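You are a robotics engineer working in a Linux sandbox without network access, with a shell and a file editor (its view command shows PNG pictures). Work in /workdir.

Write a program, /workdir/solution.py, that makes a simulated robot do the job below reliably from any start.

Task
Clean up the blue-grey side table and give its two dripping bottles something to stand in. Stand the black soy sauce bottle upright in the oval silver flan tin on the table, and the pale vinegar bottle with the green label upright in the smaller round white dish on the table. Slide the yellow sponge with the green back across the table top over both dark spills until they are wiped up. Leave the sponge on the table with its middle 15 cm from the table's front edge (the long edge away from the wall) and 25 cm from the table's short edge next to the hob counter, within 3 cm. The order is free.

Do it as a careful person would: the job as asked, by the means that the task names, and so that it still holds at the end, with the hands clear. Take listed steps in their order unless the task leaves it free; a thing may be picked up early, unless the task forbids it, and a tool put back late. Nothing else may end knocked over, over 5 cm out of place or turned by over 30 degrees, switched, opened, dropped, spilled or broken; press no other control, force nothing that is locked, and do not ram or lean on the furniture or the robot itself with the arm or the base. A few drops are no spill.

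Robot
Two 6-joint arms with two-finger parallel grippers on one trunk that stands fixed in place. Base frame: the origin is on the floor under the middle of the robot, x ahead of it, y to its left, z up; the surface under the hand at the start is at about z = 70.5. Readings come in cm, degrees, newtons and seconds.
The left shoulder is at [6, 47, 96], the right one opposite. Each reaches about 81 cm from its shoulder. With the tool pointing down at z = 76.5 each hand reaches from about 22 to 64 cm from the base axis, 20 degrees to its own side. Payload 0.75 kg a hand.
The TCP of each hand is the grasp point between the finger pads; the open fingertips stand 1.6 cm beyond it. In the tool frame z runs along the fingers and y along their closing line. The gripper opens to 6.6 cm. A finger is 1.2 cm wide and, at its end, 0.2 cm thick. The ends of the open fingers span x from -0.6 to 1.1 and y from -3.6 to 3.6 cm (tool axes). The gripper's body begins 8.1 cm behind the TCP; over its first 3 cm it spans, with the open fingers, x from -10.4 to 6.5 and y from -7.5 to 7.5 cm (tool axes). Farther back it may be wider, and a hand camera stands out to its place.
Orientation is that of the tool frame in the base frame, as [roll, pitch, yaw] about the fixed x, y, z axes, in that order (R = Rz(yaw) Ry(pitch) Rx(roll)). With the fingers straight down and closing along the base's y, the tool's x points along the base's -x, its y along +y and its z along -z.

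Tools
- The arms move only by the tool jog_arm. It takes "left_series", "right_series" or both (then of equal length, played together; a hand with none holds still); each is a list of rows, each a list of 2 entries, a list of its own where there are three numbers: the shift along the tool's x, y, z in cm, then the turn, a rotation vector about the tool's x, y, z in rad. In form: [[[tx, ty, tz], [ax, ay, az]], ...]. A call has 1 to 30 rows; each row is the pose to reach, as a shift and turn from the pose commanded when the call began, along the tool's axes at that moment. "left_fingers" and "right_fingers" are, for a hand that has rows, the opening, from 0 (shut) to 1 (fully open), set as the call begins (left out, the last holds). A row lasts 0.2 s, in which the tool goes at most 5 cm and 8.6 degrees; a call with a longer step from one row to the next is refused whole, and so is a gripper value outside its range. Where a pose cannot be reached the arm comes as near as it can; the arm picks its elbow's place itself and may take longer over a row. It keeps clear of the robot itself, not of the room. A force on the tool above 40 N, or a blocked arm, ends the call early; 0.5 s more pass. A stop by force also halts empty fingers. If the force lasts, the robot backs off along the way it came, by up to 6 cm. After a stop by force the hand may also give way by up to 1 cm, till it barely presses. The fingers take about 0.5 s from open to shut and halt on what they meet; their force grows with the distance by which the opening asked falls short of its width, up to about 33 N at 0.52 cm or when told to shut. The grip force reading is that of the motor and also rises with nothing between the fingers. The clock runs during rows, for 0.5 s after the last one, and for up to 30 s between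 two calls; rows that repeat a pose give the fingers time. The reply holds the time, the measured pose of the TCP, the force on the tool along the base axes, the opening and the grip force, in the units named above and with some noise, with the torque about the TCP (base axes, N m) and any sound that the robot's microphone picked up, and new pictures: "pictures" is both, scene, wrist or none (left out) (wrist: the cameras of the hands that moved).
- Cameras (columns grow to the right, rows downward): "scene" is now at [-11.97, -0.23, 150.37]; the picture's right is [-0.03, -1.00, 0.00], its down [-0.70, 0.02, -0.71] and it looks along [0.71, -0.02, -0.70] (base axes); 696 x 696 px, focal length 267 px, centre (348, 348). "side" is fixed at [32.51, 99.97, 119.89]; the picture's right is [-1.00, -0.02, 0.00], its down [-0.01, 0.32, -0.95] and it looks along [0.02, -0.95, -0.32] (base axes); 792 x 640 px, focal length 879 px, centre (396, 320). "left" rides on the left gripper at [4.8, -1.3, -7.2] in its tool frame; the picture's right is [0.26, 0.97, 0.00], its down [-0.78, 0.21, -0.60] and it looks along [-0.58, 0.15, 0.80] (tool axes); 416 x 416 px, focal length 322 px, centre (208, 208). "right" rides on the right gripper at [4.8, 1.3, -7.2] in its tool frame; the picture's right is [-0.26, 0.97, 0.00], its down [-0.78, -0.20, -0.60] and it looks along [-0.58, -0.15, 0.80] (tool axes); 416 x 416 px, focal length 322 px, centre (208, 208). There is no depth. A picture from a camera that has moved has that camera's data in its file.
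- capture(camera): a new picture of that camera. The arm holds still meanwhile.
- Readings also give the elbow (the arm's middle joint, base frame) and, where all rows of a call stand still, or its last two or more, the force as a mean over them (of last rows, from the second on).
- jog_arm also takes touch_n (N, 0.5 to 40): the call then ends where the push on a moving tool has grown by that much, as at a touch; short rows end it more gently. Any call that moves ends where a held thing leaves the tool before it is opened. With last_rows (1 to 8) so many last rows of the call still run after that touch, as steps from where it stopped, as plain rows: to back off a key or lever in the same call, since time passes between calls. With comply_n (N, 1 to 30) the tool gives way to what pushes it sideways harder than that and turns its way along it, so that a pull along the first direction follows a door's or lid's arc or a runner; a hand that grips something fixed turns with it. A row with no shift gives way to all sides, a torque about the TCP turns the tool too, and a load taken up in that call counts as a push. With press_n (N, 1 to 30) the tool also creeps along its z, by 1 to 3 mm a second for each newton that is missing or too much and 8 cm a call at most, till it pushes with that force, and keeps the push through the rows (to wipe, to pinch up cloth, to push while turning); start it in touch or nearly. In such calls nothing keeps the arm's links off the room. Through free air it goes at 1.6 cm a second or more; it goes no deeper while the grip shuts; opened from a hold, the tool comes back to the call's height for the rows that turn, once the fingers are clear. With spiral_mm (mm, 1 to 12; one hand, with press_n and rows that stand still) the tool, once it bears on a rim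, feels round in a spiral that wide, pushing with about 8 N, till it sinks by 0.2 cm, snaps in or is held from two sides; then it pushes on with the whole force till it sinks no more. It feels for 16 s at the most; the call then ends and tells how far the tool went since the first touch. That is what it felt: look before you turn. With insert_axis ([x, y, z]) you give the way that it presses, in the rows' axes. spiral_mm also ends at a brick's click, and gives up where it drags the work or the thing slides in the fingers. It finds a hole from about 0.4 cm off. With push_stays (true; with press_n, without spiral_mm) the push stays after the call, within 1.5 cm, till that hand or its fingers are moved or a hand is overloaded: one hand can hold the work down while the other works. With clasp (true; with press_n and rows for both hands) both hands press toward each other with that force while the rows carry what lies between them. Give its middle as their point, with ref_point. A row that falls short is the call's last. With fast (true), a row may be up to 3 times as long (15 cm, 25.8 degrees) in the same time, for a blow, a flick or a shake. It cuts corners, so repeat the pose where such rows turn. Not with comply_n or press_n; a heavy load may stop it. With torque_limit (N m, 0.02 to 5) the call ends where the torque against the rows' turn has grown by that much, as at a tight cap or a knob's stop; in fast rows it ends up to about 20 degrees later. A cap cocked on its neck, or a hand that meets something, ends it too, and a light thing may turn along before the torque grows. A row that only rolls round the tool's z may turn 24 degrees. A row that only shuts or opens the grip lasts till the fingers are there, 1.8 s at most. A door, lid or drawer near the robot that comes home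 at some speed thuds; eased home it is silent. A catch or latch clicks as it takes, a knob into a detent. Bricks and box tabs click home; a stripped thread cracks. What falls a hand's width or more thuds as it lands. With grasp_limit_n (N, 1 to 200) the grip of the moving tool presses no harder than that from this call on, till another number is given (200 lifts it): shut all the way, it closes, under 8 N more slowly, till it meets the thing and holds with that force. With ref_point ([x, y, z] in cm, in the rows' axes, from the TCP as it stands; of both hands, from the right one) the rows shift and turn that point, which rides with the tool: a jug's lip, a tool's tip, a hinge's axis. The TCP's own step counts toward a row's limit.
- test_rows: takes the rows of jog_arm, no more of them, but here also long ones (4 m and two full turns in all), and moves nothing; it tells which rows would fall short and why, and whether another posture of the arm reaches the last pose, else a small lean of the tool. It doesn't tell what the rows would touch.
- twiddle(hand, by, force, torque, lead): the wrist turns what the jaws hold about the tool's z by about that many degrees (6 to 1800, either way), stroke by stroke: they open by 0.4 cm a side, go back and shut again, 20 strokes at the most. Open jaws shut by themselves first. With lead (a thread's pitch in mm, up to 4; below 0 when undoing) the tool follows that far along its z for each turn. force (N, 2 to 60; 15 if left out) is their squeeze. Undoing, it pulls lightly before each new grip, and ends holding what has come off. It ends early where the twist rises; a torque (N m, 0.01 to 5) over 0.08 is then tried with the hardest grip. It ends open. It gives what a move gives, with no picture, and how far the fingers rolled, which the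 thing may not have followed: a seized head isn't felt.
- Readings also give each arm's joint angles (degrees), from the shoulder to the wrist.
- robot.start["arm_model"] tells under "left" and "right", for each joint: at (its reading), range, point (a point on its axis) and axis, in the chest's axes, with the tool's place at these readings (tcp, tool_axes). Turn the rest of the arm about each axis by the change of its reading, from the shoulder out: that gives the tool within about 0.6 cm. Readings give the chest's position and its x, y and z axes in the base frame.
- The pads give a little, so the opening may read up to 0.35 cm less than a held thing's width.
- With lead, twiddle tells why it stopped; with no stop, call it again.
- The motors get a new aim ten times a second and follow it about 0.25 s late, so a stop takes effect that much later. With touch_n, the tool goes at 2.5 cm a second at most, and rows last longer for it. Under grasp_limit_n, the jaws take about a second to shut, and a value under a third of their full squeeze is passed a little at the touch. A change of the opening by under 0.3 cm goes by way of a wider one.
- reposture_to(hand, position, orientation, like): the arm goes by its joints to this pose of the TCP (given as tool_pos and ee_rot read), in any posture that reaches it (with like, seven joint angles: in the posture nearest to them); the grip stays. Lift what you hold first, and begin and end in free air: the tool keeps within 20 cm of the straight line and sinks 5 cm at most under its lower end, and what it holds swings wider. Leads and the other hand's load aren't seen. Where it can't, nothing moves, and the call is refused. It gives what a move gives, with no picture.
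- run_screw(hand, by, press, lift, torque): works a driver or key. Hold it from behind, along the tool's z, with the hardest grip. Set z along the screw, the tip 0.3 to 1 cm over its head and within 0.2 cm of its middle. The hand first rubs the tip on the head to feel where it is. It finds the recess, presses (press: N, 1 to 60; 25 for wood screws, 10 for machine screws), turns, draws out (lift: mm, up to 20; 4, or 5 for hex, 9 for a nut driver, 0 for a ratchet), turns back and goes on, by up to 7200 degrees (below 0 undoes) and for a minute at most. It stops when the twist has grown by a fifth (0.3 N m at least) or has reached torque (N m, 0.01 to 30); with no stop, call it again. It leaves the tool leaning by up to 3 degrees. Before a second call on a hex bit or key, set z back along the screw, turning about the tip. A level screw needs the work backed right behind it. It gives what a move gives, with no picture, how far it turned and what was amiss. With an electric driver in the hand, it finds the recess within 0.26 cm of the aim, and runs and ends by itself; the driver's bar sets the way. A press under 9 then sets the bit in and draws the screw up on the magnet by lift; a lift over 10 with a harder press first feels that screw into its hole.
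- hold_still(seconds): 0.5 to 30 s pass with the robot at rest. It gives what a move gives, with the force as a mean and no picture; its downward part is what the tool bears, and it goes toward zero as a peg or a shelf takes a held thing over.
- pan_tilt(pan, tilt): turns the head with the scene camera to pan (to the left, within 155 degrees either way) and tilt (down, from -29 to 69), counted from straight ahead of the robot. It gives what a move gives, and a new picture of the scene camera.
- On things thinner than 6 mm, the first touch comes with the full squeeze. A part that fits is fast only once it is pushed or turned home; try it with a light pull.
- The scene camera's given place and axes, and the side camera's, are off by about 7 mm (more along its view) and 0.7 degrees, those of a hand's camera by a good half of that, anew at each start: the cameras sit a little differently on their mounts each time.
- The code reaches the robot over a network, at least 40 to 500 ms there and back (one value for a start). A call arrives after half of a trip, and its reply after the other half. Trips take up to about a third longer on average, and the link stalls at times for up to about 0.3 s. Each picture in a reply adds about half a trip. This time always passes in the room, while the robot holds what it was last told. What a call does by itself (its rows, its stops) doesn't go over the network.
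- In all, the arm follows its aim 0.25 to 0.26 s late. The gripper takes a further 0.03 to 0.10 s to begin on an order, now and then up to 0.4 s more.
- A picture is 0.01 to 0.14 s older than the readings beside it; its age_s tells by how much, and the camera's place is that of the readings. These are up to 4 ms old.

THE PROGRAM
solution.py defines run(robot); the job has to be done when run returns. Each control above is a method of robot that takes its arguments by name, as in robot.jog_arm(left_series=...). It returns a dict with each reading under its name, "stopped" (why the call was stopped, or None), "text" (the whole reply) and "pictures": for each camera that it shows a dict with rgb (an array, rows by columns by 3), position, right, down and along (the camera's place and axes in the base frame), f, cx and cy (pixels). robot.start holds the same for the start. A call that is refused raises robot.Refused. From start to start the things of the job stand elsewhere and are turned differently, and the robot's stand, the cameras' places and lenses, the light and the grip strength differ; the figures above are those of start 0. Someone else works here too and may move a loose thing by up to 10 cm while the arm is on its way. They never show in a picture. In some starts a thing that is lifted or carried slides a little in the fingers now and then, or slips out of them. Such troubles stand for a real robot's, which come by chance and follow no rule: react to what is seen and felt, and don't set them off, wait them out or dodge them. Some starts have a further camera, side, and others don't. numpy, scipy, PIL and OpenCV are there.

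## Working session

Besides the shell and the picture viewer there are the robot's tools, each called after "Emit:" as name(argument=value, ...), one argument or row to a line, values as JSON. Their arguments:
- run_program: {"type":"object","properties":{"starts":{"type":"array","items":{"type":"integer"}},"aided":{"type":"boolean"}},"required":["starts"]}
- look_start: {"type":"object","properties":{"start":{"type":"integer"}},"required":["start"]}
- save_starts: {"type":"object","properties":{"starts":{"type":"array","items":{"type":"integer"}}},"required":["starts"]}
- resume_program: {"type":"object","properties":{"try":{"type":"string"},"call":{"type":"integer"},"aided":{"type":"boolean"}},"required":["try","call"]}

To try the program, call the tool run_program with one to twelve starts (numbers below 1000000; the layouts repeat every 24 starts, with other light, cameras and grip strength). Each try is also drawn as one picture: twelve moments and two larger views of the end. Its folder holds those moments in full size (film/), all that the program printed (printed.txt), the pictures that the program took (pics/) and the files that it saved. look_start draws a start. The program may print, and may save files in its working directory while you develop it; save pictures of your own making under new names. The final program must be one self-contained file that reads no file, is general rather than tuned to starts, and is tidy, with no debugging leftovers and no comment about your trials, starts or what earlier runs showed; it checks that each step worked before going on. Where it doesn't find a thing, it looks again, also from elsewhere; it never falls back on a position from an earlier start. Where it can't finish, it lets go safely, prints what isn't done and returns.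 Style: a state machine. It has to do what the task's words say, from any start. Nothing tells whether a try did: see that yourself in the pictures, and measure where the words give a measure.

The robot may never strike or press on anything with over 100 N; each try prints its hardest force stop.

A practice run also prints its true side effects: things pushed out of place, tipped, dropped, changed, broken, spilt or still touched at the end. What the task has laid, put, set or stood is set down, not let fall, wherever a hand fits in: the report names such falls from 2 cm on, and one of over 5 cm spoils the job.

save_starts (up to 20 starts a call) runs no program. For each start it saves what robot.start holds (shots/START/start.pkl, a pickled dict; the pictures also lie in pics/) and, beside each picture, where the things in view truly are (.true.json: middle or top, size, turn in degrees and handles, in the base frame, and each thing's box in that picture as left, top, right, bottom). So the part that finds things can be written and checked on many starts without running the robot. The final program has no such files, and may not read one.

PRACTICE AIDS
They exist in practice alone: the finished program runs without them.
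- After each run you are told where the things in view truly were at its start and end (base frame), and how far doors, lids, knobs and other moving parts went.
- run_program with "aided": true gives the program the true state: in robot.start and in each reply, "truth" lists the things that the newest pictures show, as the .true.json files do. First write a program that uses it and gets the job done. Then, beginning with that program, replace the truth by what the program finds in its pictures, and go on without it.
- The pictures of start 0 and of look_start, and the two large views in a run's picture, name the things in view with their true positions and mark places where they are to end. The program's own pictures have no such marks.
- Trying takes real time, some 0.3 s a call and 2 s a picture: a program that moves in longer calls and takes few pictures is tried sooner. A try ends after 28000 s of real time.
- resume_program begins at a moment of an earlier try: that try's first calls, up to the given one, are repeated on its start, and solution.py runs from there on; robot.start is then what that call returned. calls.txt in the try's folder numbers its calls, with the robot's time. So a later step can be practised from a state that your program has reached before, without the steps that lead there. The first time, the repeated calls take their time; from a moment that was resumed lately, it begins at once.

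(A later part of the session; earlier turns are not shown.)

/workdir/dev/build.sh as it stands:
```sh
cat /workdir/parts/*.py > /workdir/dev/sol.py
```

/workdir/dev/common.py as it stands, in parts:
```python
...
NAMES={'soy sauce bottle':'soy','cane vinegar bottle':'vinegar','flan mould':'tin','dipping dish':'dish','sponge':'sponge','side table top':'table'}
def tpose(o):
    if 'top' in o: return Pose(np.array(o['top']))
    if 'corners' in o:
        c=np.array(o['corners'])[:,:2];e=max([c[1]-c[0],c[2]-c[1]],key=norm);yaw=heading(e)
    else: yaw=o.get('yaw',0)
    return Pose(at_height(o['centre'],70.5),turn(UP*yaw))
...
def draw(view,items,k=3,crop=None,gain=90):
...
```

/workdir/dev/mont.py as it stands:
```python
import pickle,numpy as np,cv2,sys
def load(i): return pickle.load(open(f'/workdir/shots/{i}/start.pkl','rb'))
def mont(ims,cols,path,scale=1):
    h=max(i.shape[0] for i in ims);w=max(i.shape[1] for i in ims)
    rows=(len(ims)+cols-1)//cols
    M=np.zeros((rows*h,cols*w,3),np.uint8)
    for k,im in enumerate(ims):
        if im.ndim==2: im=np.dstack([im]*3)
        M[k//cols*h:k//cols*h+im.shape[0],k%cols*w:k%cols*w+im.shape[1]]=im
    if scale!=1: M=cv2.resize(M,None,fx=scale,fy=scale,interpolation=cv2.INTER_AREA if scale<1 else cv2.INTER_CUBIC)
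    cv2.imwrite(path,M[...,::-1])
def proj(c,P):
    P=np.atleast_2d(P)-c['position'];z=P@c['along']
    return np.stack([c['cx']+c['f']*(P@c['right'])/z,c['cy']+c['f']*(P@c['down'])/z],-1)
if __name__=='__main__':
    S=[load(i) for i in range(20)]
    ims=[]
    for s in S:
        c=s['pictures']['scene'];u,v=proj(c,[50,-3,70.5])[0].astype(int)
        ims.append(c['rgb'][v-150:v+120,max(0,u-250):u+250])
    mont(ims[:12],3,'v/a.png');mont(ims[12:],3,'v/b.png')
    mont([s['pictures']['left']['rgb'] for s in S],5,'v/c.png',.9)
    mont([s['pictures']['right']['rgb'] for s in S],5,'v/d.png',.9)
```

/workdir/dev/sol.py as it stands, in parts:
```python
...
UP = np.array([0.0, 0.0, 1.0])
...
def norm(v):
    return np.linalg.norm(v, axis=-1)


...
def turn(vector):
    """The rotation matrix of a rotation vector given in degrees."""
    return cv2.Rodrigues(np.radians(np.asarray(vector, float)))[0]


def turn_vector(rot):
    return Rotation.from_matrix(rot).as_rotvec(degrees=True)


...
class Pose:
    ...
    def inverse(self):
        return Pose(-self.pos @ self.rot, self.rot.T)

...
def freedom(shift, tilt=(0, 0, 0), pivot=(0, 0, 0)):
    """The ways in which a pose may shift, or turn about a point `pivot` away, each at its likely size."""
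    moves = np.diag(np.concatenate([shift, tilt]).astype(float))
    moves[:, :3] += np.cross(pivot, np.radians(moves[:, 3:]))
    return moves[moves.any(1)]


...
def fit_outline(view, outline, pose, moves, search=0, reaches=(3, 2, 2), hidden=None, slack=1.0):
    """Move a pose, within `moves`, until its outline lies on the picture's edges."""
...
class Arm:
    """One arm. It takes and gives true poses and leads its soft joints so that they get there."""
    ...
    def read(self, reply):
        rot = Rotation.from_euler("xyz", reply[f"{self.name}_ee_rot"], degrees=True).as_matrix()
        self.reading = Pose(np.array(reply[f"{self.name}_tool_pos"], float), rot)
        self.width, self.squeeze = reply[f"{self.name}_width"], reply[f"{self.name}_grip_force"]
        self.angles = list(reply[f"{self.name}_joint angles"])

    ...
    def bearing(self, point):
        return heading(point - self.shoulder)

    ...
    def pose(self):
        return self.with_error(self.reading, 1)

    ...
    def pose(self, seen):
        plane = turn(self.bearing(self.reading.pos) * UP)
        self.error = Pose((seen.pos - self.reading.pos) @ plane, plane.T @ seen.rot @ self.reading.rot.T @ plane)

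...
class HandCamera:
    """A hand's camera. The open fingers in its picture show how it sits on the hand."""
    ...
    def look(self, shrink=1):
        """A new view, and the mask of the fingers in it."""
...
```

```bash
cd /workdir; cat runs/002_start0/solution.py | tail -80; cat runs/002_start0/printed.txt | cut -c1-260 | head -90
```

```text
import pickle, numpy as np
from scipy.spatial.transform import Rotation as Rot
np.set_printoptions(precision=2,suppress=True,linewidth=160)
SH={'left':np.array([6,47.,96]),'right':np.array([6,-47.,96])}
def tool_R(az,pitch,roll=0):
    a,p=np.radians(az),np.radians(pitch)
    z=np.array([np.cos(a)*np.cos(p),np.sin(a)*np.cos(p),-np.sin(p)]);y=np.array([-np.sin(a),np.cos(a),0])
    return np.stack([np.cross(y,z),y,z],1)@Rot.from_euler('z',roll,degrees=True).as_matrix()
class B:
    def __init__(s,robot):
        s.r=robot;s.last=robot.start;s.log=[('start',{},robot.start)];s.T={};s.upd(robot.start)
    def upd(s,r):
        t=r.get('truth') or []
        if isinstance(t,dict): t=t.get('things',[])
        for o in t: s.T[o['name']]=o
    def call(s,name,**k):
        try: r=getattr(s.r,name)(**k)
        except s.r.Refused as e:
            print('REFUSED',name,e);return None
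        s.log.append((name,k,r));s.upd(r)
        if 'left_tool_pos' in r or 'right_tool_pos' in r: s.last={**s.last,**r}
        if r.get('stopped'): print('STOPPED',r['stopped'])
        return r
    def pose(s,h): return np.array(s.last[h+'_tool_pos']),Rot.from_euler('xyz',s.last[h+'_ee_rot'],degrees=True).as_matrix()
    def rows(s,h,p,R,step=3,hold=1):
        p0,R0=s.pose(h);d=R0.T@(np.array(p)-p0);w=Rot.from_matrix(R0.T@R).as_rotvec() if R is not None else np.zeros(3)
        n=int(min(30-hold,max(1,np.ceil(max(np.linalg.norm(d)/step,np.degrees(np.linalg.norm(w))/7)))))
        return [[(d*t).tolist(),(w*t).tolist()] for t in list(np.arange(1,n+1)/n)+[1]*hold]
    def move(s,h,p,R=None,step=3,hold=1,f=None,tag='',**k):
        k[h+'_series']=s.rows(h,p,R,step,hold)
        if f is not None:k[h+'_fingers']=f
        r=s.call('jog_arm',**k);p1,R1=s.pose(h)
        print(len(s.log)-1,tag,h,'t',s.last['time_s'],'at',p1,'err',p1-p,np.degrees(Rot.from_matrix(R1@R.T).as_rotvec()) if R is not None else '','F',s.last[h+'_force'],'w',s.last[h+'_width'],s.last[h+'_grip_force'])
        return r
    def save(s): pickle.dump(s.log,open('log.pkl','wb'))
def run(robot):
    b=B(robot)
    try: go(b)
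    finally: b.save()
def az(h,p): return np.degrees(np.arctan2(p[1]-SH[h][1],p[0]-SH[h][0]))
def go(b):
    r=b.move('left',[30,38,108],tool_R(-20,90));print(r['text'],list(r))
    b.move('right',[30,-38,108],tool_R(20,90))
    r=b.call('capture',camera='scene');print(r['text'],list(r))
    for bn,cn in (('soy sauce bottle','flan mould'),('cane vinegar bottle','dipping dish')):
        h='right';c=np.array(b.T[bn]['centre']);g=np.array([c[0],c[1],90.6]);R=tool_R(az(h,g),40)
        pre=g-R[:,2]*7
        print(b.call('test_rows',right_series=b.rows(h,pre+[0,0,8],R))['text'])
        b.move(h,pre+[0,0,8],R)
        b.move(h,pre,R);b.move(h,pre,R);b.move(h,pre,R,pictures='both')
        b.move(h,g,R,step=1);b.move(h,g,R,pictures='wrist');b.call('capture',camera='side')
        r=b.move(h,b.pose(h)[0],None,f=0,hold=4,pictures='wrist',tag='close');b.call('capture',camera='side');print(b.T[bn])
        b.move(h,g+[0,0,3],R,step=.7,tag='lift',pictures='both');print(b.T[bn])
        b.move(h,g+[0,0,6],R,step=.7,tag='lift');b.call('capture',camera='side');print(b.T[bn])
        t=np.array(b.T[cn]['centre']);t[2]=96.6;R=tool_R(az(h,t),40)
        eye=t+[-8,25,4];
        b.move('left',eye,tool_R(-70,75))
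        b.move(h,t,R,step=1.5,pictures='both');print(b.T[bn])
        for i in range(3):
            e=np.array(b.T[cn]['centre'])-b.T[bn]['centre'];e[2]=75.5-b.T[bn]['foot_top_z'][0]
            b.move(h,b.pose(h)[0]+e,R,step=.5,pictures='scene');print(b.T[bn])
        b.call('capture',camera='side');b.call('capture',camera='left')
        for i in range(7):
            b.move(h,b.pose(h)[0]+[0,0,-1],None,step=.4,tag='down');b.call('capture',camera='left');print(b.T[bn],b.T[cn]['centre'])
        b.call('capture',camera='side')
        r=b.move(h,b.pose(h)[0],None,f=1,hold=4,pictures='both',tag='open');print(b.T[bn],r['text'])
        b.move(h,b.pose(h)[0]-R[:,2]*7,None,step=1);b.move(h,b.pose(h)[0]+[-5,-5,8],None)
        b.call('capture',camera='side');b.call('capture',camera='left');print(b.T[bn],b.T[cn])
1  left t 2.9 at [ 30.07  37.87 107.6 ] err [ 0.07 -0.13 -0.4 ] [-0.68  0.46  0.1 ] F [9.5, -5.2, 5.7] w 6.6 0.1
time_s: 2.9
left_tool_pos: [30.07, 37.87, 107.6]
left_ee_rot: [-179.2, -0.2, 160.1]
left_force: [9.5, -5.2, 5.7]
left_torque: [0.01, -0.11, 0.03]
left_width: 6.6
left_grip_force: 0.1
left_joint angles: [20.2, -19.0, 0.0, 106.6, 0.8, 92.7, 0.3]
left_elbow: [2.1, 48.4, 126.33]
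right_tool_pos: [33.37, -11.9, 104.39]
right_ee_rot: [-179.4, -0.4, -180.0]
right_force: [2.1, 1.6, 1.0]
right_torque: [-0.09, 0.25, 0.0]
right_width: 6.6
right_grip_force: 0.0
right_joint angles: [52.1, 17.7, 0.0, 69.2, 0.0, 93.8, 52.0]
right_elbow: [15.09, -35.32, 122.78]
left joints allow a turn about the tool's z of: [170.0, -170.0]
chest position: [-0.01, 0.01, 96.01]
chest axes: [[1.0, 0.0, 0.0], [0.0, 1.0, 0.0], [0.0, 0.0, 1.0]]
head pan, tilt: [-1.5, 44.7] ['stopped', 'text', 'time_s', 'left_tool_pos', 'left_ee_rot', 'left_force', 'left_torque', 'left_width', 'left_grip_force', 'left_joint angles', 'left_elbow', 'right_tool_pos', 'right_ee_rot', 'right_force', 'right_torque', 'right_
2  right t 5.8 at [ 30.3  -38.06 107.83] err [ 0.3  -0.06 -0.17] [ 0.5   0.39 -0.1 ] F [10.9, 5.8, 3.9] w 6.6 0.0
taken ['stopped', 'text', 'taken', 'truth', 'pictures']
every row is in reach
5  right t 9.6 at [ 33.62 -23.03 103.74] err [-0.32 -0.13  0.64] [ 0.17 -0.78  0.06] F [1.4, -0.5, 5.6] w 6.6 0.1
6  right t 11.3 at [ 33.7  -22.7   95.38] err [-0.24  0.2   0.28] [ 0.18 -0.11  0.1 ] F [-2.2, -0.1, 5.6] w 6.6 0.0
7  right t 12.6 at [ 33.99 -22.84  95.05] err [ 0.05  0.06 -0.05] [-0.01 -0.28 -0.01] F [-0.7, 1.8, 7.5] w 6.6 0.1
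8  right t 13.9 at [ 33.99 -22.92  95.  ] err [ 0.05 -0.02 -0.1 ] [-0.19 -0.17  0.02] F [-0.2, 0.2, 2.6] w 6.6 0.0
9  right t 16.7 at [ 37.72 -19.83  90.22] err [-0.28 -0.43 -0.38] [-0.69  0.6  -0.03] F [-7.5, -7.8, 3.5] w 6.6 0.1
10  right t 18.0 at [ 37.95 -19.45  90.59] err [-0.05 -0.05 -0.01] [ 0.07  0.32 -0.27] F [-7.9, -5.3, 1.9] w 6.6 0.0
12 close right t 21.0 at [ 38.01 -19.34  90.63] err [0.06 0.11 0.04]  F [-7.1, -6.1, 1.2] w 2.42 32.8
{'name': 'soy sauce bottle', 'centre': [37.6, -18.9, 81.6], 'size': [6.2, 6.2, 22.0], 'yaw': -165.0, 'tilt': 3, 'foot_top_z': [70.4, 92.8]}
14 lift right t 23.8 at [ 37.7  -19.58  91.71] err [-0.3  -0.18 -1.89] [-1.57  1.82  0.12] F [1.6, 0.8, -16.0] w 2.41 32.8
{'name': 'soy sauce bottle', 'centre': [37.3, -19.6, 82.7], 'size': [6.2, 6.2, 22.0], 'yaw': -164.0, 'tilt': 4, 'foot_top_z': [71.5, 93.9]}
15 lift right t 26.9 at [ 38.06 -19.46  96.65] err [ 0.06 -0.06  0.05] [0.05 0.04 0.1 ] F [2.0, 1.1, -15.5] w 2.41 33.4
{'name': 'soy sauce bottle', 'centre': [38.0, -19.2, 87.7], 'size': [6.2, 6.2, 22.0], 'yaw': -164.0, 'tilt': 4, 'foot_top_z': [76.4, 99.0]}
17  left t 30.3 at [ 48.54  23.01 100.96] err [0.04 0.31 0.36] [ 0.01 -0.31  0.28] F [-13.6, 8.1, -5.0] w 6.6 0.0
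18  right t 34.8 at [56.64 -2.22 97.9 ] err [0.14 0.08 1.3 ] [ 0.73 -0.83 -0.31] F [-18.0, -15.6, -5.7] w 2.41 33.0
{'name': 'soy sauce bottle', 'centre': [56.6, -2.0, 88.8], 'size': [6.2, 6.2, 22.0], 'yaw': -165.0, 'tilt': 5, 'foot_top_z': [77.5, 100.2]}
19  right t 37.4 at [56.46 -2.33 96.65] err [-0.08  0.19  0.75] [ 0.28 -0.42  0.11] F [1.3, 2.6, 2.5] w 2.41 33.1
{'name': 'soy sauce bottle', 'centre': [56.3, -2.1, 87.6], 'size': [6.2, 6.2, 22.0], 'yaw': -165.0, 'tilt': 5, 'foot_top_z': [76.3, 98.9]}
20  right t 39.0 at [56.6  -2.52 95.59] err [-0.06  0.01 -0.26] [-0.1   0.31  0.14] F [-7.5, -6.1, -0.7] w 2.41 32.9
{'name': 'soy sauce bottle', 'centre': [56.4, -2.4, 86.5], 'size': [6.2, 6.2, 22.0], 'yaw': -165.0, 'tilt': 4, 'foot_top_z': [75.2, 97.8]}
21  right t 40.5 at [56.68 -2.46 95.62] err [-0.02 -0.04 -0.27] [-0.22  0.34  0.16] F [-13.7, -12.2, -3.1] w 2.41 33.3
{'name': 'soy sauce bottle', 'centre': [56.5, -2.4, 86.6], 'size': [6.2, 6.2, 22.0], 'yaw': -165.0, 'tilt': 4, 'foot_top_z': [75.3, 97.9]}
24 down right t 43.4 at [56.88 -2.41 95.16] err [0.2  0.05 0.54]  F [1.9, 1.9, 1.3] w 2.41 33.1
{'name': 'soy sauce bottle', 'centre': [56.7, -2.2, 86.1], 'size': [6.2, 6.2, 22.0], 'yaw': -165.0, 'tilt': 5, 'foot_top_z': [74.7, 97.4]} [56.5, -2.3, 72.3]
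26 down right t 45.7 at [56.87 -2.53 94.17] err [-0.01 -0.12  0.01]  F [1.4, 0.5, 1.8] w 2.41 32.7
{'name': 'soy sauce bottle', 'centre': [56.7, -2.3, 85.1], 'size': [6.2, 6.2, 22.0], 'yaw': -165.0, 'tilt': 5, 'foot_top_z': [73.8, 96.4]} [56.5, -2.3, 72.3]
28 down right t 47.9 at [56.86 -2.52 93.12] err [-0.01  0.01 -0.05]  F [0.9, 0.2, 1.7] w 2.41 33.0
{'name': 'soy sauce bottle', 'centre': [56.7, -2.3, 84.1], 'size': [6.2, 6.2, 22.0], 'yaw': -165.0, 'tilt': 5, 'foot_top_z': [72.7, 95.4]} [56.5, -2.3, 72.3]
30 down right t 50.1 at [56.8  -2.56 92.11] err [-0.06 -0.04 -0.01]  F [-1.0, -1.2, 1.5] w 2.41 33.1
{'name': 'soy sauce bottle', 'centre': [56.6, -2.3, 83.0], 'size': [6.2, 6.2, 22.0], 'yaw': -165.0, 'tilt': 5, 'foot_top_z': [71.7, 94.4]} [56.6, -2.3, 72.3]
32 down right t 52.3 at [56.84 -2.51 91.12] err [0.04 0.05 0.01]  F [2.4, 0.1, 2.7] w 2.41 32.6
{'name': 'soy sauce bottle', 'centre': [56.6, -2.3, 82.1], 'size': [6.2, 6.2, 22.0], 'yaw': -165.0, 'tilt': 5, 'foot_top_z': [70.8, 93.4]} [56.8, -2.2, 72.3]
34 down right t 54.5 at [57.   -2.35 91.11] err [0.16 0.16 0.99]  F [-1.8, -1.6, 6.4] w 2.4 32.9
{'name': 'soy sauce bottle', 'centre': [56.7, -2.1, 82.1], 'size': [6.2, 6.2, 22.0], 'yaw': -165.0, 'tilt': 5, 'foot_top_z': [70.7, 93.4]} [56.9, -2.2, 72.3]
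36 down right t 56.7 at [57.14 -2.22 91.09] err [0.14 0.13 0.98]  F [3.9, 2.2, 9.4] w 2.4 33.5
{'name': 'soy sauce bottle', 'centre': [56.8, -2.0, 82.1], 'size': [6.2, 6.2, 22.0], 'yaw': -165.0, 'tilt': 5, 'foot_top_z': [70.7, 93.4]} [56.9, -2.1, 72.3]
39 open right t 59.9 at [57.1  -2.43 90.1 ] err [-0.04 -0.21 -0.99]  F [2.0, 0.5, 5.0] w 6.58 0.1
{'name': 'soy sauce bottle', 'centre': [57.4, -2.7, 81.9], 'size': [6.2, 6.2, 22.0], 'yaw': -166.0, 'tilt': 0, 'foot_top_z': [70.9, 92.9]} time_s: 59.9
left_tool_pos: [48.72, 22.81, 100.92]
left_ee_rot: [179.7, 15.0, 110.0]
left_force: [-2.4, 1.8, -0.2]
left_mean force: [-3.63, 1.72, -0.09]
left_torque: [-0.03, -0.07, -0.01]
left_width: 6.6
left_grip_force: 0.1
left_joint angles: [25.4, 18.8, 0.0, 75.6, 10.6, 74.9, -46.5]
left_elbow: [19.78, 40.39, 122.49]
right_tool_pos: [57.1, -2.43, 90.1]
right_ee_rot: [-179.4, 51.4, -138.2]
right_force: [2.0, 0.5, 5.0]
right_mean force: [2.21, 0.82, 4.8]
right_torque: [0.11, -0.02, -0.02]
right_width: 6.58
right_grip_force: 0.1
right_joint angles: [41.1, 42.2, 0.0, 70.7, -0.1, 15.8, -0.4]
right_elbow: [24.5, -30.91, 114.22]
right joints allow a turn about the tool's z of: [180.0, -170.0]
chest position: [-0.01, 0.01, 96.01]
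chest axes: [[1.0, 0.0, 0.0], [0.0, 1.0, 0.0], [0.0, 0.0, 1.0]]
head pan, tilt: [-1.5, 44.7]
40  right t 62.8 at [53.07 -5.95 92.13] err [-0.01  0.03 -2.47]  F [14.5, 13.2, -3.9] w 6.58 0.1
41  right t 64.6 at [ 47.91 -10.72 100.45] err [-0.16  0.23  0.32]  F [11.5, 11.3, -2.1] w 6.58 0.1
{'name': 'soy sauce bottle', 'centre': [57.4, -2.9, 81.9], 'size': [6.2, 6.2, 22.0], 'yaw': -169.0, 'tilt': 0, 'foot_top_z': [70.9, 92.9]} {'name': 'flan mould', 'centre': [56.9, -2.1, 72.3], 'size': [12.2, 8.0, 3.6], 'yaw': 112.0, 'tilt': 0, 'foot_top_z': [70
every row is in reach
45  right t 68.8 at [ 41.08 -33.34 103.81] err [ 0.15 -0.43  0.71] [ 1.18 -0.39  0.18] F [11.4, 6.3, 0.9] w 6.58 0.1
46  right t 70.7 at [ 40.66 -32.66  95.74] err [-0.27  0.25  0.64] [ 0.53 -0.97  0.28] F [0.2, 1.3, 6.6] w 6.58 0.0
```

View /workdir/start0/pics/000_scene.png

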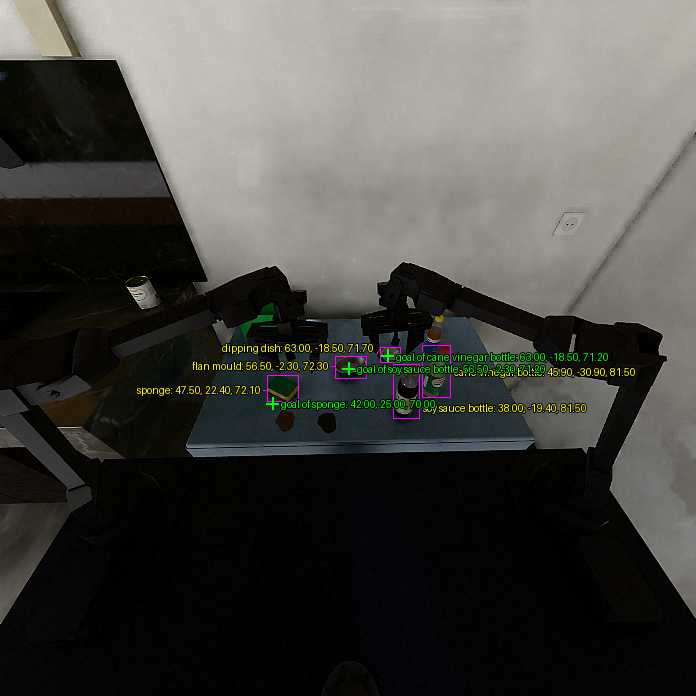

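```bash
cd /workdir; sh dev/build.sh; cd dev; python t18.py; cut -c1-250 ../runs/003_start12/printed.txt | head -70
```

```text
0.9861111111111112 [ 0.27 -0.14 -0.34]
8 seen 1.00 sup 1.00 [-0.56 -0.39  1.48] [ 0.06  6.82 -0.12]
10 seen 0.91 sup 0.97 [ 0.41 -0.24 -0.05] [-4.3   1.07 -0.01]
held [-0.79 -0.01 -0.92] [-0.92  0.58 -0.75] [ 2.13 -0.76]
12 seen 0.34 sup 1.00 [0. 0. 0.] [0. 0. 0.]
held [-0.78 -0.08 -0.98] [-0.71  0.19 -1.03] [ 1.75 -0.27]
14 seen 0.36 sup 0.94 [0. 0. 0.] [0. 0. 0.]
held [-0.77 -0.04 -0.9 ] [-0.99  0.14 -0.57] [ 2.1 -1. ]
18 seen 0.34 sup 1.00 [0. 0. 0.] [0. 0. 0.]
39 seen 0.98 sup 0.79 [-0.66  0.07 -0.3 ] [-2.92  0.05  0.03]
48 seen 1.00 sup 1.00 [-0.19 -0.26  1.39] [-0.44  6.15  0.04]
50 seen 0.77 sup 1.00 [ 0.68 -0.12  0.01] [-4.49  0.81  0.01]
held [-0.43 -0.07 -0.9 ] [-0.51  0.51 -0.78] [ 1.   -1.74]
52 seen 0.34 sup 1.00 [0. 0. 0.] [0. 0. 0.]
held [-0.38 -0.17 -0.96] [-0.59  0.27 -0.88] [ 0.61 -1.96]
54 seen 0.34 sup 1.00 [0. 0. 0.] [0. 0. 0.]
held [-0.35 -0.02 -0.88] [-0.91  0.18 -0.37] [ 0.98 -2.34]
58 seen 0.34 sup 1.00 [0. 0. 0.] [0. 0. 0.]
79 seen 1.00 sup 0.75 [-1.04 -0.47 -0.71] [ 1.03  1.46 -0.08]
1.0 [ 0.38  0.2  -0.79]
{'spare bottle': array([ 69.87, -39.7 ,  70.5 ]), 'caddy': array([78.55, 24.89, 70.5 ]), 'soy': array([35.97, -9.13, 70.5 ]), 'vinegar': array([ 45.21, -34.06,  70.5 ]), 'sponge': array([62.45, 10.95, 70.5 ]), 'tin': array([ 67.01, -15.91,  70.5 ]), 'dish': array([ 58.2 , -34.65,  70.5 ])} [46.36 19.88 70.5 ] [35.25, 29.75]
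4 film [np.float32(0.934), np.float32(0.955)] [35.25, 29.75]
8 seen 0.56 sup 1.00 [ 2.1  -1.04  0.04] [ 1.03 -0.34 -0.71]
15 seen 0.52 sup 1.00 [ 2.15 -1.31 -0.1 ] [ 0.9  -0.28 -0.2 ]
18 seen 1.00 sup 1.00 [ 2.15 -1.14 -0.75] [ 1.56  1.48 -0.22]
20 seen 0.88 sup 1.00 [ 1.95 -1.04 -0.73] [ 0.2   1.27 -0.22]
23 seen 0.68 sup 1.00 [ 1.96 -1.24 -0.29] [-0.31  0.4  -1.09]
25 seen 0.52 sup 1.00 [ 1.72 -1.05 -0.53] [ 0.52 -0.14 -1.15]
36 film [np.float32(0.253), np.float32(0.956)] [50.25, 33.125]
44 film [np.float32(0.078), np.float32(0.388)] [41.8125, 8.3125, 3.25]
58 film [np.float32(0.049), np.float32(0.206)] [44.375, 8.5625, 1.5625, 0.8125]
1  t 3.4 at [ 29.77  38.04 108.34] err [-0.23  0.04  0.34] [-0.68 -0.39 -0.5 ] F [10.7, -5.6, 5.8] w 6.6 0.0
2  t 6.3 at [ 30.   -37.92 108.06] err [0.   0.08 0.06] [ 0.76 -0.04  0.1 ] F [10.7, 6.1, 4.7] w 6.6 0.0
time_s: 7.1
left_tool_pos: [29.94, 38.09, 108.08]
left_ee_rot: [-179.9, 0.3, 160.0]
left_force: [1.3, 0.6, 7.0]
left_torque: [0.06, 0.42, -0.01]
left_width: 6.6
left_grip_force: 0.1
left_joint angles: [20.3, -19.7, 0.0, 106.2, 0.1, 93.2, 0.3]
left_elbow: [1.79, 48.59, 126.32]
right_tool_pos: [29.98, -37.93, 108.05]
right_ee_rot: [179.3, 0.3, -159.9]
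right_force: [10.9, 5.0, 4.2]
right_torque: [0.2
4 scene [{'name': 'sponge', 'centre': [63.1, 10.9, 72.1], 'top_z': 73.7}] 67.13549187810035
[{'name': 'soy sauce bottle', 'centre': [36.3, -9.1, 81.5], 'size': [6.2, 6.2, 22.0], 'yaw': -158.0, 'tilt': 0, 'foot_top_z': [70.5, 92.5]}, {'name': 'flan mould', 'centre': [67.7, -16.1, 72.3], 'size': [12.2, 8.0, 3.6], 'yaw': 139.0, 'tilt': 0, 'foo
6  t 13.9 at [60.79 12.07 79.84] err [-0.57  0.07 -1.77] [ 1.3   0.95 -0.49] F [-18.5, 13.1, 4.8] w 2.33 0.1
7  t 15.9 at [63.06 10.8  76.23] err [ 0.01 -0.13 -0.38] [-0.26  0.52 -0.02] F [-23.5, 14.1, 5.2] w 2.33 0.1
8 left [{'name': 'sponge', 'centre': [63.1, 10.9, 72.1], 'top_z': 73.7}] 67.13549187810035
9 press t 17.5 at [63.1  10.89 75.11] err [ 0.05 -0.04 -0.  ] [-0.29  0.3   0.33] F [3.5, -2.1, 6.2] w 2.33 0.0
10 press t 18.9 at [63.15 10.82 74.9 ] err [ 0.1  -0.11  0.29] [-0.21 -0.34  0.02] F [5.4, -3.5, 6.4] w 2.33 0.1
11 side [{'name': 'sponge', 'centre': [63.3, 10.8, 72.1], 'top_z': 73.9}] 66.88579201667316
12 drag t 23.3 at [49.51 19.7  74.64] err [ 0.43 -0.07  0.03] [-0.3  -0.17  0.41] F [13.7, -8.6, -3.9] w 2.33 0.0
13 side [{'name': 'sponge', 'centre': [50.1, 19.2, 72.2], 'top_z': 74.1}] 70.5599651718238
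14  t 25.0 at [49.29 19.91 81.42] err [-0.22  0.21 -1.22] [0.45 1.37 0.67] F [-2.8, 3.0, -10.2] w 2.33 0.0
15 left [{'name': 'sponge', 'centre': [49.8, 19.5, 72.1], 'top_z': 73.7}] 71.16156644201925
17  t 32.8 at [50.45 21.16 82.27] err [ 0.   -0.23  0.27] [-0.35 -0.41  0.54] F [5.9, -4.2, 5.5] w 6.6 0.1
18 left [{'name': 'sponge', 'centre': [49.8, 19.5, 72.1], 'top_z': 73.7}] 71.16156644201925
19  t 34.8 at [50.02 20.1  78.21] err [0.06 0.13 0.21] [ 0.06 -0.44  0.74] F [-10.1, 5.5, 4.2] w 6.6 0.1
20 left [{'name': 'sponge', 'centre': [49.8, 19.5, 72.1], 'top_z': 73.7}] 71.16156644201925
21  t 37.6 at [48.41 19.37 74.63] err [-0.03 -0.06 -0.18] [ 0.45  0.38 -0.16] F [-12.6, 8.2, 6.7] w 6.6 0.0
22 nudge t 39.5 at [49.98 19.08 74.64] err [-0.07  0.19 -0.17] [0.03 0.41 0.24] F [-7.2, 4.2, 4.4] w 6.6 0.1
23 left [{'name': 'sponge', 'centre': [50.8, 19.4, 72.1], 'top_z': 73.7}] 72.37770277133171
24 straddle t 42.0 at [50.45 18.8  73.08] err [0.1  0.02 0.08] [-0.41 -0.28 -0.36] F [-14.1, 8.5, 5.7] w 6.6 0.0
25 left [{'name': 'sponge', 'centre': [50.9, 19.4, 72.1], 'top_z': 73.7}] 71.76750891929616
time_s: 45.2
left_tool_pos: [50.58, 18.71, 73.14]
left_ee_rot: [179.4, 0.3, 70.8]
left_force: [-8.8, 6.0, 6.8]
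left_mean force: [-12.52, 8.02, 6.14]
left_torque: [0.18, 0.33, 0.0]
left_width: 2.98
left_grip_force: 10.6
left_joint angles: [32.3, 52.6, 0.0, 70.6, 0.2, 56.2, -77.0]
left_elbow: [29.21, 
27 left [{'name': 'sponge', 'centre': [50.9, 19.3, 72.2], 'top_z': 73.8}] 71.9958383940866
28 side [{'name': 'sponge', 'centre': [50.9, 19.3, 72.2], 'top_z': 73.8}] 71.9958383940866
29 lift t 47.1 at [50.47 18.88 75.33] err [-0.11  0.17 -0.31] [ 0.19 -0.07 -0.1 ] F [15.7, -9.0, -8.8] w 2.52 13.0
30 left [{'name': 'sponge', 'centre': [50.8, 19.5, 74.0], 'top_z': 75.9}] 71.79151552941917
31  t 53.4 at [40.8  20.74 75.73] err [ 0.3  -0.26  0.09] [ 0.1 -0.1 -0.1] F [14.3, -9.8, -7.5] w 2.52 13.0
32  t 55.3 at [40.58 21.08 73.71] err [0.08 0.08 0.07] [-0.1 -0.1 -0.3] F [4.6, -3.6, 5.2] w 2.52 13.3
33  t 56.9 at [40.77 20.93 73.16] err [ 0.27 -0.07  0.32] [-0.3 -0.4  0.1] F [-8.0, 7.3, 10.2] w 2.55 14.1
34 lane .3 t 59.8 at [40.76  9.37 73.08] err [0.26 0.37 0.24] [ 0.3 -0.1 -0.2] F [-13.3, 17.8, 8.0] w 2.55 13.8
35  t 62.8 at [48.39 28.07 75.23] err [-0.11  0.07  0.09] [-0.   0.  -0.1] F [16.7, -6.9, -7.3] w 2.52 12.9
36 scene [{'name': 'sponge', 'centre': [47.3, 27.6, 73.8], 'top_z': 75.9}] 2.2025981617658092
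37  t 66.6 at [39.73  6.93 73.66] err [ 0.23 -0.07  0.02] [-0.1 -0.6 -0.1] F [-7.4, 9.6, 5.1] w 2.52 13.3
38  t 68.6 at [39.82  6.85 72.91] err [ 0.32 -0.15  0.67] [-0.3 -0.5 -0.1] F [-6.4, 8.6, 12.3] w 2.56 14.2
39 lane .9 t 70.1 at [40.05  3.92 72.79] err [0.55 0.42 0.55] [ 0.4 -0.1  0.3] F [-13.0, 22.8, 13.1] w 2.58 14.4
40 side [{'name': 'sponge', 'centre': [38.7, 3.2, 72.1], 'top_z': 73.8}] 5.253802751262257
41 lane .9 t 74.2 at [40.97 20.36 72.97] err [ 0.47 -0.64  0.73] [-0.8 -0.7 -0.3] F [11.7, -13.2, -2.3] w 2.53 13.5
42 left [{'name': 'sponge', 'centre': [39.8, 19.6, 72.2], 'top_z': 73.9}] 2.174744114610057
43  t 76.5 at [48.33 28.4  75.12] err [-0.17  0.4  -0.02] [ 0.4  0.4 -0. ] F [-16.5, 7.0, 3.6] w 2.52 12.4
44 scene [{'name': 'sponge', 'centre': [47.2, 27.9, 73.7], 'top_z': 75.8}] 1.450216290933422
45  t 79.4 at [40.5  18.74 73.71] err [ 0.   -0.26  0.07] [-0.   0.1  0.1] F [-9.6, 7.3, 6.4] w 2.52 13.4
46 lane .6 t 82.3 at [38.77 11.52 72.87] err [0.27 0.52 0.33] [ 0.7 -0.3 -0.5] F [-11.6, 17.7, 10.8] w 2.56 14.7
47 lane .6 t 84.7 at [38.76 18.33 73.18] err [ 0.26 -0.67  0.64] [-0.8  -1.   -0.31] F [11.0, -12.2, -3.5] w 2.53 13.4
48 lane .6 t 88.0 at [42.84 11.49 72.82] err [0.34 0.49 0.28] [ 0.1 -0.2  0.1] F [-13.1, 18.1, 11.2] w 2.58 14.8
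49 lane .6 t 90.4 at [42.86 18.33 73.12] err [ 0.36 -0.67  0.58] [-1.   -0.9  -0.31] F [14.5, -12.9, -2.9] w 2.53 13.4
50 lane .6 t 93.5 at [41.04 11.57 72.83] err [0.54 0.57 0.29] [ 0.5 -0.4 -0.3] F [-12.7, 17.1, 12.5] w 2.58 15.2
```

```bash
cd /workdir/dev; tail -32 ../runs/002_start0/printed.txt | cut -c1-330; cat > t19.py <<'EOF'
from common import *
import sol
L=pickle.load(open('../runs/002_start0/log.pkl','rb'));s=L[0][2];R=types.SimpleNamespace(start=s);a=Arm(R,'right');c=HandCamera(R,a)
V=[];TT={}
for i,(n,k,r) in enumerate(L):
    if 'time_s' in r: a.read(r)
    for o in r.get('truth') or []: TT[NAMES.get(o['name'])]=o
    if i in(8,10,48,50):
        R.capture=lambda camera:r;v,h=c.look();o=TT['soy' if i<43 else 'vinegar'];V.append((i,v,h,a.pose,Pose(np.array(o['centre'])+10.25*UP)))
ims=[]
for rad,hh in product((1.35,1.4,1.45),(1.3,1.5,1.7)):
    sol.CAP_RADIUS,sol.CAP_HEIGHT=rad,hh;print(rad,hh)
    for i,v,h,t,cap in V:
        f=fit_outline(v,partial(sol.cap_outline,0),cap,freedom([1.5]*3,[5,5,0]),30,(20,12,7,4,3,3),h,1)
        print('   ',i,'%.2f'%f.support,cap.pos-f.pose.pos,turn_vector(f.pose.rot.T)@turn(a.bearing(t.pos)*UP),'%.1f'%norm(v.camera.pos-f.pose.pos))
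        if (rad,hh)==(1.45,1.5): ims.append(cv2.resize(draw(v,[(partial(sol.cap_outline,0),f.pose)],3,(f.pose.pos,90,90)),(500,500)))
mont(ims,4,'/workdir/v/a.png',.8)
EOF
python t19.py
```

```text
{'name': 'cane vinegar bottle', 'centre': [63.0, -18.4, 82.5], 'size': [6.2, 6.2, 22.0], 'yaw': -64.0, 'tilt': 4, 'foot_top_z': [71.2, 93.8]} [63.6, -18.7, 71.7]
74 down right t 112.5 at [ 63.48 -18.76  91.86] err [0.23 0.09 1.01]  F [-0.7, 0.9, 9.0] w 2.41 32.9
{'name': 'cane vinegar bottle', 'centre': [63.1, -18.4, 82.5], 'size': [6.2, 6.2, 22.0], 'yaw': -64.0, 'tilt': 4, 'foot_top_z': [71.2, 93.8]} [63.6, -18.7, 71.7]
76 down right t 114.7 at [ 63.7  -18.68  91.84] err [0.22 0.08 0.98]  F [3.1, 0.1, 12.7] w 2.41 32.9
{'name': 'cane vinegar bottle', 'centre': [63.2, -18.3, 82.5], 'size': [6.2, 6.2, 22.0], 'yaw': -64.0, 'tilt': 4, 'foot_top_z': [71.3, 93.7]} [63.6, -18.7, 71.7]
79 open right t 117.9 at [ 63.39 -18.97  89.94] err [-0.31 -0.29 -1.9 ]  F [-5.2, -4.0, 2.7] w 6.6 0.2
{'name': 'cane vinegar bottle', 'centre': [63.2, -18.3, 82.5], 'size': [6.2, 6.2, 22.0], 'yaw': -64.0, 'tilt': 4, 'foot_top_z': [71.3, 93.8]} time_s: 117.9
left_tool_pos: [53.35, 10.32, 100.83]
left_ee_rot: [179.5, 14.8, 109.7]
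left_force: [-2.4, 2.4, 0.7]
left_mean force: [-2.66, 2.04, 0.94]
left_torque: [-0.15, -0.17, 0.0]
left_width: 6.6
left_grip_force: 0.1
left_joint angles: [35.1, 54.4, 0.0, 13.1, 8.2, 100.0, -32.9]
left_elbow: [28.81, 31.0, 108.59]
right_tool_pos: [63.39, -18.97, 89.94]
right_ee_rot: [-179.8, 50.9, -153.6]
right_force: [-5.2, -4.0, 2.7]
right_mean force: [-3.13, -2.33, 4.34]
right_torque: [0.2, -0.29, -0.05]
right_width: 6.6
right_grip_force: 0.2
right_joint angles: [26.0, 35.2, 0.0, 83.8, 0.5, 10.1, -0.8]
right_elbow: [25.91, -37.31, 117.1]
right joints allow a turn about the tool's z of: [180.0, -170.0]
chest position: [-0.01, 0.01, 96.01]
chest axes: [[1.0, 0.0, 0.0], [0.0, 1.0, 0.0], [0.0, 0.0, 1.0]]
head pan, tilt: [-1.5, 44.7]
80  right t 120.9 at [ 58.64 -21.36  92.66] err [ 0.05  0.01 -1.78]  F [13.8, 6.5, -5.4] w 6.6 0.0
81  right t 122.8 at [ 53.54 -26.16 100.89] err [-0.1   0.2   0.23]  F [12.6, 7.7, -1.7] w 6.6 0.1
{'name': 'cane vinegar bottle', 'centre': [63.2, -18.3, 82.5], 'size': [6.2, 6.2, 22.0], 'yaw': -64.0, 'tilt': 4, 'foot_top_z': [71.3, 93.8]} {'name': 'dipping dish', 'centre': [63.6, -18.7, 71.7], 'size': [8.0, 7.6, 2.4], 'yaw': 88.0, 'tilt': 0, 'foot_top_z': [70.5, 72.9]}
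1.35 1.3
    8 1.00 [ 0.79  1.5  -0.18] [-5.83  1.41 -0.22] 13.7
    10 0.86 [0.34 1.65 0.1 ] [-5.78 -0.13 -0.13] 8.2
    48 1.00 [ 0.93  1.09 -0.08] [-5.52  2.01 -0.47] 14.0
    50 1.00 [0.81 1.42 0.13] [-6.02 -0.05 -0.01] 8.0
1.35 1.5
    8 0.93 [ 0.71  1.45 -0.15] [-6.58 -4.03 -0.03] 13.8
    10 0.80 [-0.47  1.1   0.06] [-5.25  0.49 -0.15] 9.2
    48 0.93 [ 0.82  1.06 -0.05] [-6.29 -3.33  0.16] 14.1
    50 0.87 [-0.15  1.15  0.11] [-5.43  0.52 -0.23] 9.0
1.35 1.7
    8 0.73 [ 0.71  1.45 -0.16] [-7.27 -9.44 -0.08] 13.8
    10 0.68 [-1.33  0.51  0.03] [-5.1   0.54 -0.02] 10.2
    48 0.80 [ 0.82  1.06 -0.05] [-7.04 -8.85 -0.44] 14.1
    50 0.66 [-1.11  0.87  0.11] [-5.24  0.42 -0.02] 9.9
1.4 1.3
    8 1.00 [ 0.42  1.26 -0.04] [-5.54  2.58 -0.11] 14.1
    10 0.88 [0.31 1.69 0.1 ] [-5.97  0.02 -0.21] 8.2
    48 0.57 [0.38 0.92 0.37] [ -8.15 -11.46  -0.35] 14.7
    50 0.97 [0.75 1.45 0.14] [-6.37 -0.35  0.02] 8.0
1.4 1.5
    8 0.98 [ 0.31  1.19 -0.  ] [-6.4  -2.61 -0.03] 14.3
    10 0.84 [-0.54  1.12  0.06] [-5.35  0.48 -0.16] 9.2
    48 0.98 [0.36 0.95 0.1 ] [-6.19 -1.99 -0.49] 14.6
    50 0.97 [-0.22  1.18  0.12] [-5.57  0.47 -0.1 ] 9.0
1.4 1.7
    8 0.77 [ 0.31  1.19 -0.01] [-7.05 -7.88 -0.02] 14.3
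    10 0.75 [-1.39  0.53  0.03] [-5.17  0.6  -0.14] 10.2
    48 0.80 [0.34 0.94 0.1 ] [-6.85 -7.26 -0.57] 14.7
    50 0.68 [-1.17  0.91  0.12] [-5.35  0.31 -0.08] 10.0
1.45 1.3
    8 1.00 [0.04 1.01 0.1 ] [-5.29  3.69 -0.12] 14.6
    10 0.65 [0.38 1.45 0.1 ] [-5.27 -1.15 -0.13] 8.3
    48 0.52 [-0.09  0.8   0.53] [ -8.11 -10.42  -0.3 ] 15.2
    50 0.97 [0.71 1.49 0.14] [-6.04  0.08 -0.05] 8.1
1.45 1.5
    8 1.00 [-0.08  0.93  0.14] [-6.23 -1.25 -0.03] 14.7
    10 0.93 [-0.59  1.14  0.07] [-5.63  0.23 -0.17] 9.3
    48 1.00 [-0.1   0.83  0.24] [-6.   -0.67 -0.47] 15.1
    50 1.00 [-0.28  1.21  0.14] [-5.8   0.   -0.01] 9.1
1.45 1.7
    8 0.84 [-0.1   0.92  0.15] [-6.88 -6.38 -0.03] 14.8
    10 0.80 [-1.45  0.55  0.04] [-5.27  0.49 -0.08] 10.3
    48 0.86 [-0.15  0.82  0.25] [-6.67 -5.8  -0.54] 15.2
    50 0.74 [-1.23  0.94  0.13] [-5.43  0.36  0.02] 10.1
```

View /workdir/v/a.png

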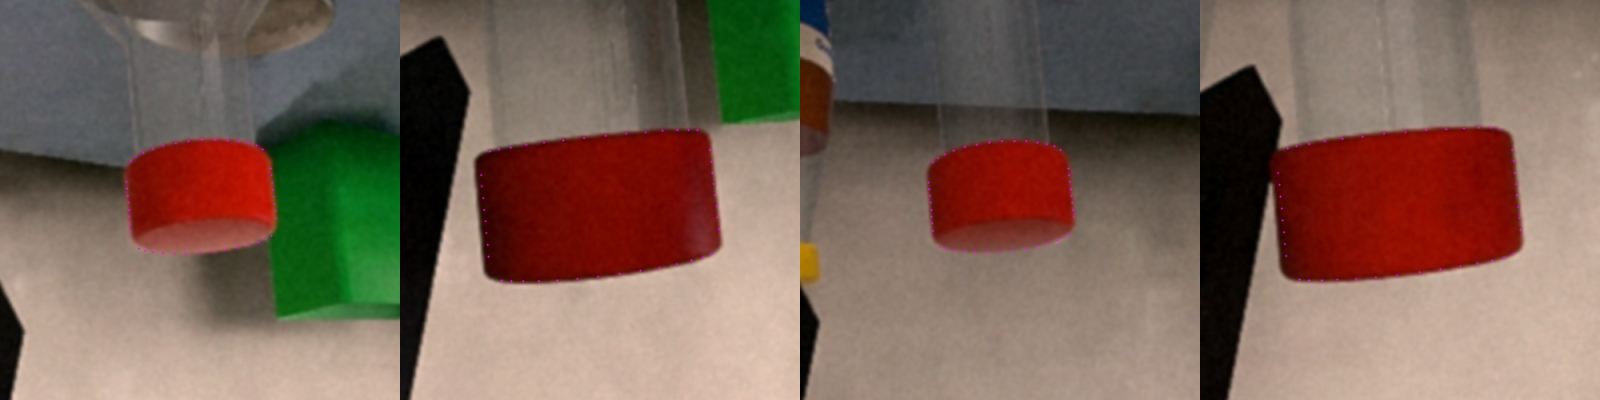

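```bash
cd /workdir/dev; cat > t20.py <<'EOF'
from common import *
import sol
L=pickle.load(open('../runs/003_start12/log.pkl','rb'));s=L[0][2];R=types.SimpleNamespace(start=s);a=Arm(R,'left');c=HandCamera(R,a)
V=[];TT={}
for i,(n,k,r) in enumerate(L):
    if 'time_s' in r: a.read(r)
    for o in r.get('truth') or []: TT[NAMES.get(o['name'])]=o
    if i in(8,15,18,20,23,25):
        R.capture=lambda camera:r;v,h=c.look();V.append((i,v,h,a.pose,tpose(TT['sponge'])))
print(TT['sponge'])
ims=[]
for l,w,p in ((9,6,2.5),(9.2,6.2,2.5),(9,6,2.7),(9,6,2.9),(9.2,6.2,2.7)):
    sol.SPONGE_LENGTH,sol.SPONGE_WIDTH,sol.SPONGE_PAD_LEVEL=l,w,p;print(l,w,p)
    for i,v,h,t,S in V:
        f=fit_outline(v,sol.sponge_outline,S,freedom([1.5]*3,[4,4,4]),30,(20,12,7,4,3,3),h,1)
        e=S@f.pose.inverse()@t
        print('   ',i,'%.2f %.2f'%f[1:],e.pos-t.pos,turn_vector(e.rot@t.rot.T)@turn(a.bearing(t.pos)*UP),'%.1f'%norm(v.camera.pos-f.pose.pos))
        if (l,p)==(9,2.5): ims.append(draw(v,[(sol.sponge_outline,f.pose)],2))
mont(ims,3,'/workdir/v/a.png',.6)
EOF
python t20.py
```

```text
{'name': 'sponge', 'centre': [46.4, 21.4, 72.1], 'corners': [[42.2, 17.9, 73.4], [51.1, 18.8, 73.4], [50.5, 24.8, 73.4], [41.6, 23.9, 73.4]], 'top_z': 73.7}
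9 6 2.5
    8 0.56 0.97 [ 0.21 -1.04  0.02] [ 1.47 -0.32 -0.35] 12.5
    15 0.53 1.00 [-0.05 -1.14 -0.15] [ 0.99 -1.65 -0.51] 17.0
    18 1.00 1.00 [ 0.11 -0.56 -1.08] [-1.23 -1.43 -0.01] 19.7
    20 0.88 1.00 [-0.01 -0.78 -0.79] [-0.36 -1.04 -0.16] 15.7
    23 0.62 1.00 [-0.08 -1.23 -0.44] [ 0.45 -1.82 -1.  ] 12.1
    25 0.52 1.00 [-0.14 -0.89 -0.59] [ 1.32 -1.93 -1.12] 10.7
9.2 6.2 2.5
    8 0.56 1.00 [ 0.01 -0.98  0.17] [ 1.54 -0.72 -0.31] 12.7
    15 0.52 1.00 [-0.13 -1.13  0.12] [ 0.97 -1.08 -0.4 ] 17.3
    18 1.00 1.00 [-0.   -0.53 -0.57] [ 0.08 -1.7   0.04] 20.2
    20 0.88 1.00 [-0.09 -0.7  -0.44] [ 0.64 -1.63 -0.14] 16.1
    23 0.67 1.00 [-0.16 -1.05 -0.19] [ 0.63 -1.87 -0.89] 12.4
    25 0.52 0.97 [-0.13 -0.72 -0.37] [ 1.26 -1.91 -1.14] 11.0
9 6 2.7
    8 0.53 0.80 [ 0.46 -1.25 -0.17] [ 0.86 -0.89 -1.03] 12.1
    15 0.53 1.00 [-0.05 -1.14 -0.15] [ 0.99 -1.65 -0.51] 17.0
    18 1.00 1.00 [ 0.06 -0.62 -1.09] [-0.93 -1.55  0.  ] 19.7
    20 0.88 1.00 [-0.02 -0.79 -0.8 ] [-0.29 -1.16 -0.15] 15.7
    23 0.65 1.00 [-0.07 -1.26 -0.46] [ 0.51 -1.81 -0.95] 12.1
    25 0.52 1.00 [-0.14 -0.89 -0.59] [ 1.31 -1.92 -1.13] 10.7
9 6 2.9
    8 0.70 0.54 [-0.01 -0.94  0.05] [ 1.53 -1.83 -0.46] 12.6
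    15 0.53 1.00 [-0.05 -1.14 -0.15] [ 0.99 -1.65 -0.51] 17.0
    18 1.00 1.00 [ 0.03 -0.68 -1.09] [-0.6  -1.58 -0.04] 19.7
    20 0.88 1.00 [-0.04 -0.8  -0.81] [-0.24 -1.27 -0.15] 15.7
    23 0.67 0.98 [-0.06 -1.29 -0.49] [ 0.47 -1.79 -0.97] 12.0
    25 0.52 1.00 [-0.14 -0.89 -0.59] [ 1.31 -1.92 -1.13] 10.7
9.2 6.2 2.7
    8 0.56 0.89 [ 0.18 -1.02  0.16] [ 1.16  0.39 -0.45] 12.7
    15 0.52 1.00 [-0.13 -1.13  0.12] [ 0.97 -1.08 -0.4 ] 17.3
    18 1.00 1.00 [-0.04 -0.58 -0.58] [ 0.36 -1.76  0.03] 20.2
    20 0.88 1.00 [-0.1  -0.71 -0.44] [ 0.7  -1.69 -0.14] 16.1
    23 0.67 1.00 [-0.14 -1.07 -0.21] [ 0.57 -1.83 -0.93] 12.4
    25 0.52 0.97 [-0.13 -0.72 -0.37] [ 1.26 -1.91 -1.14] 11.0
```

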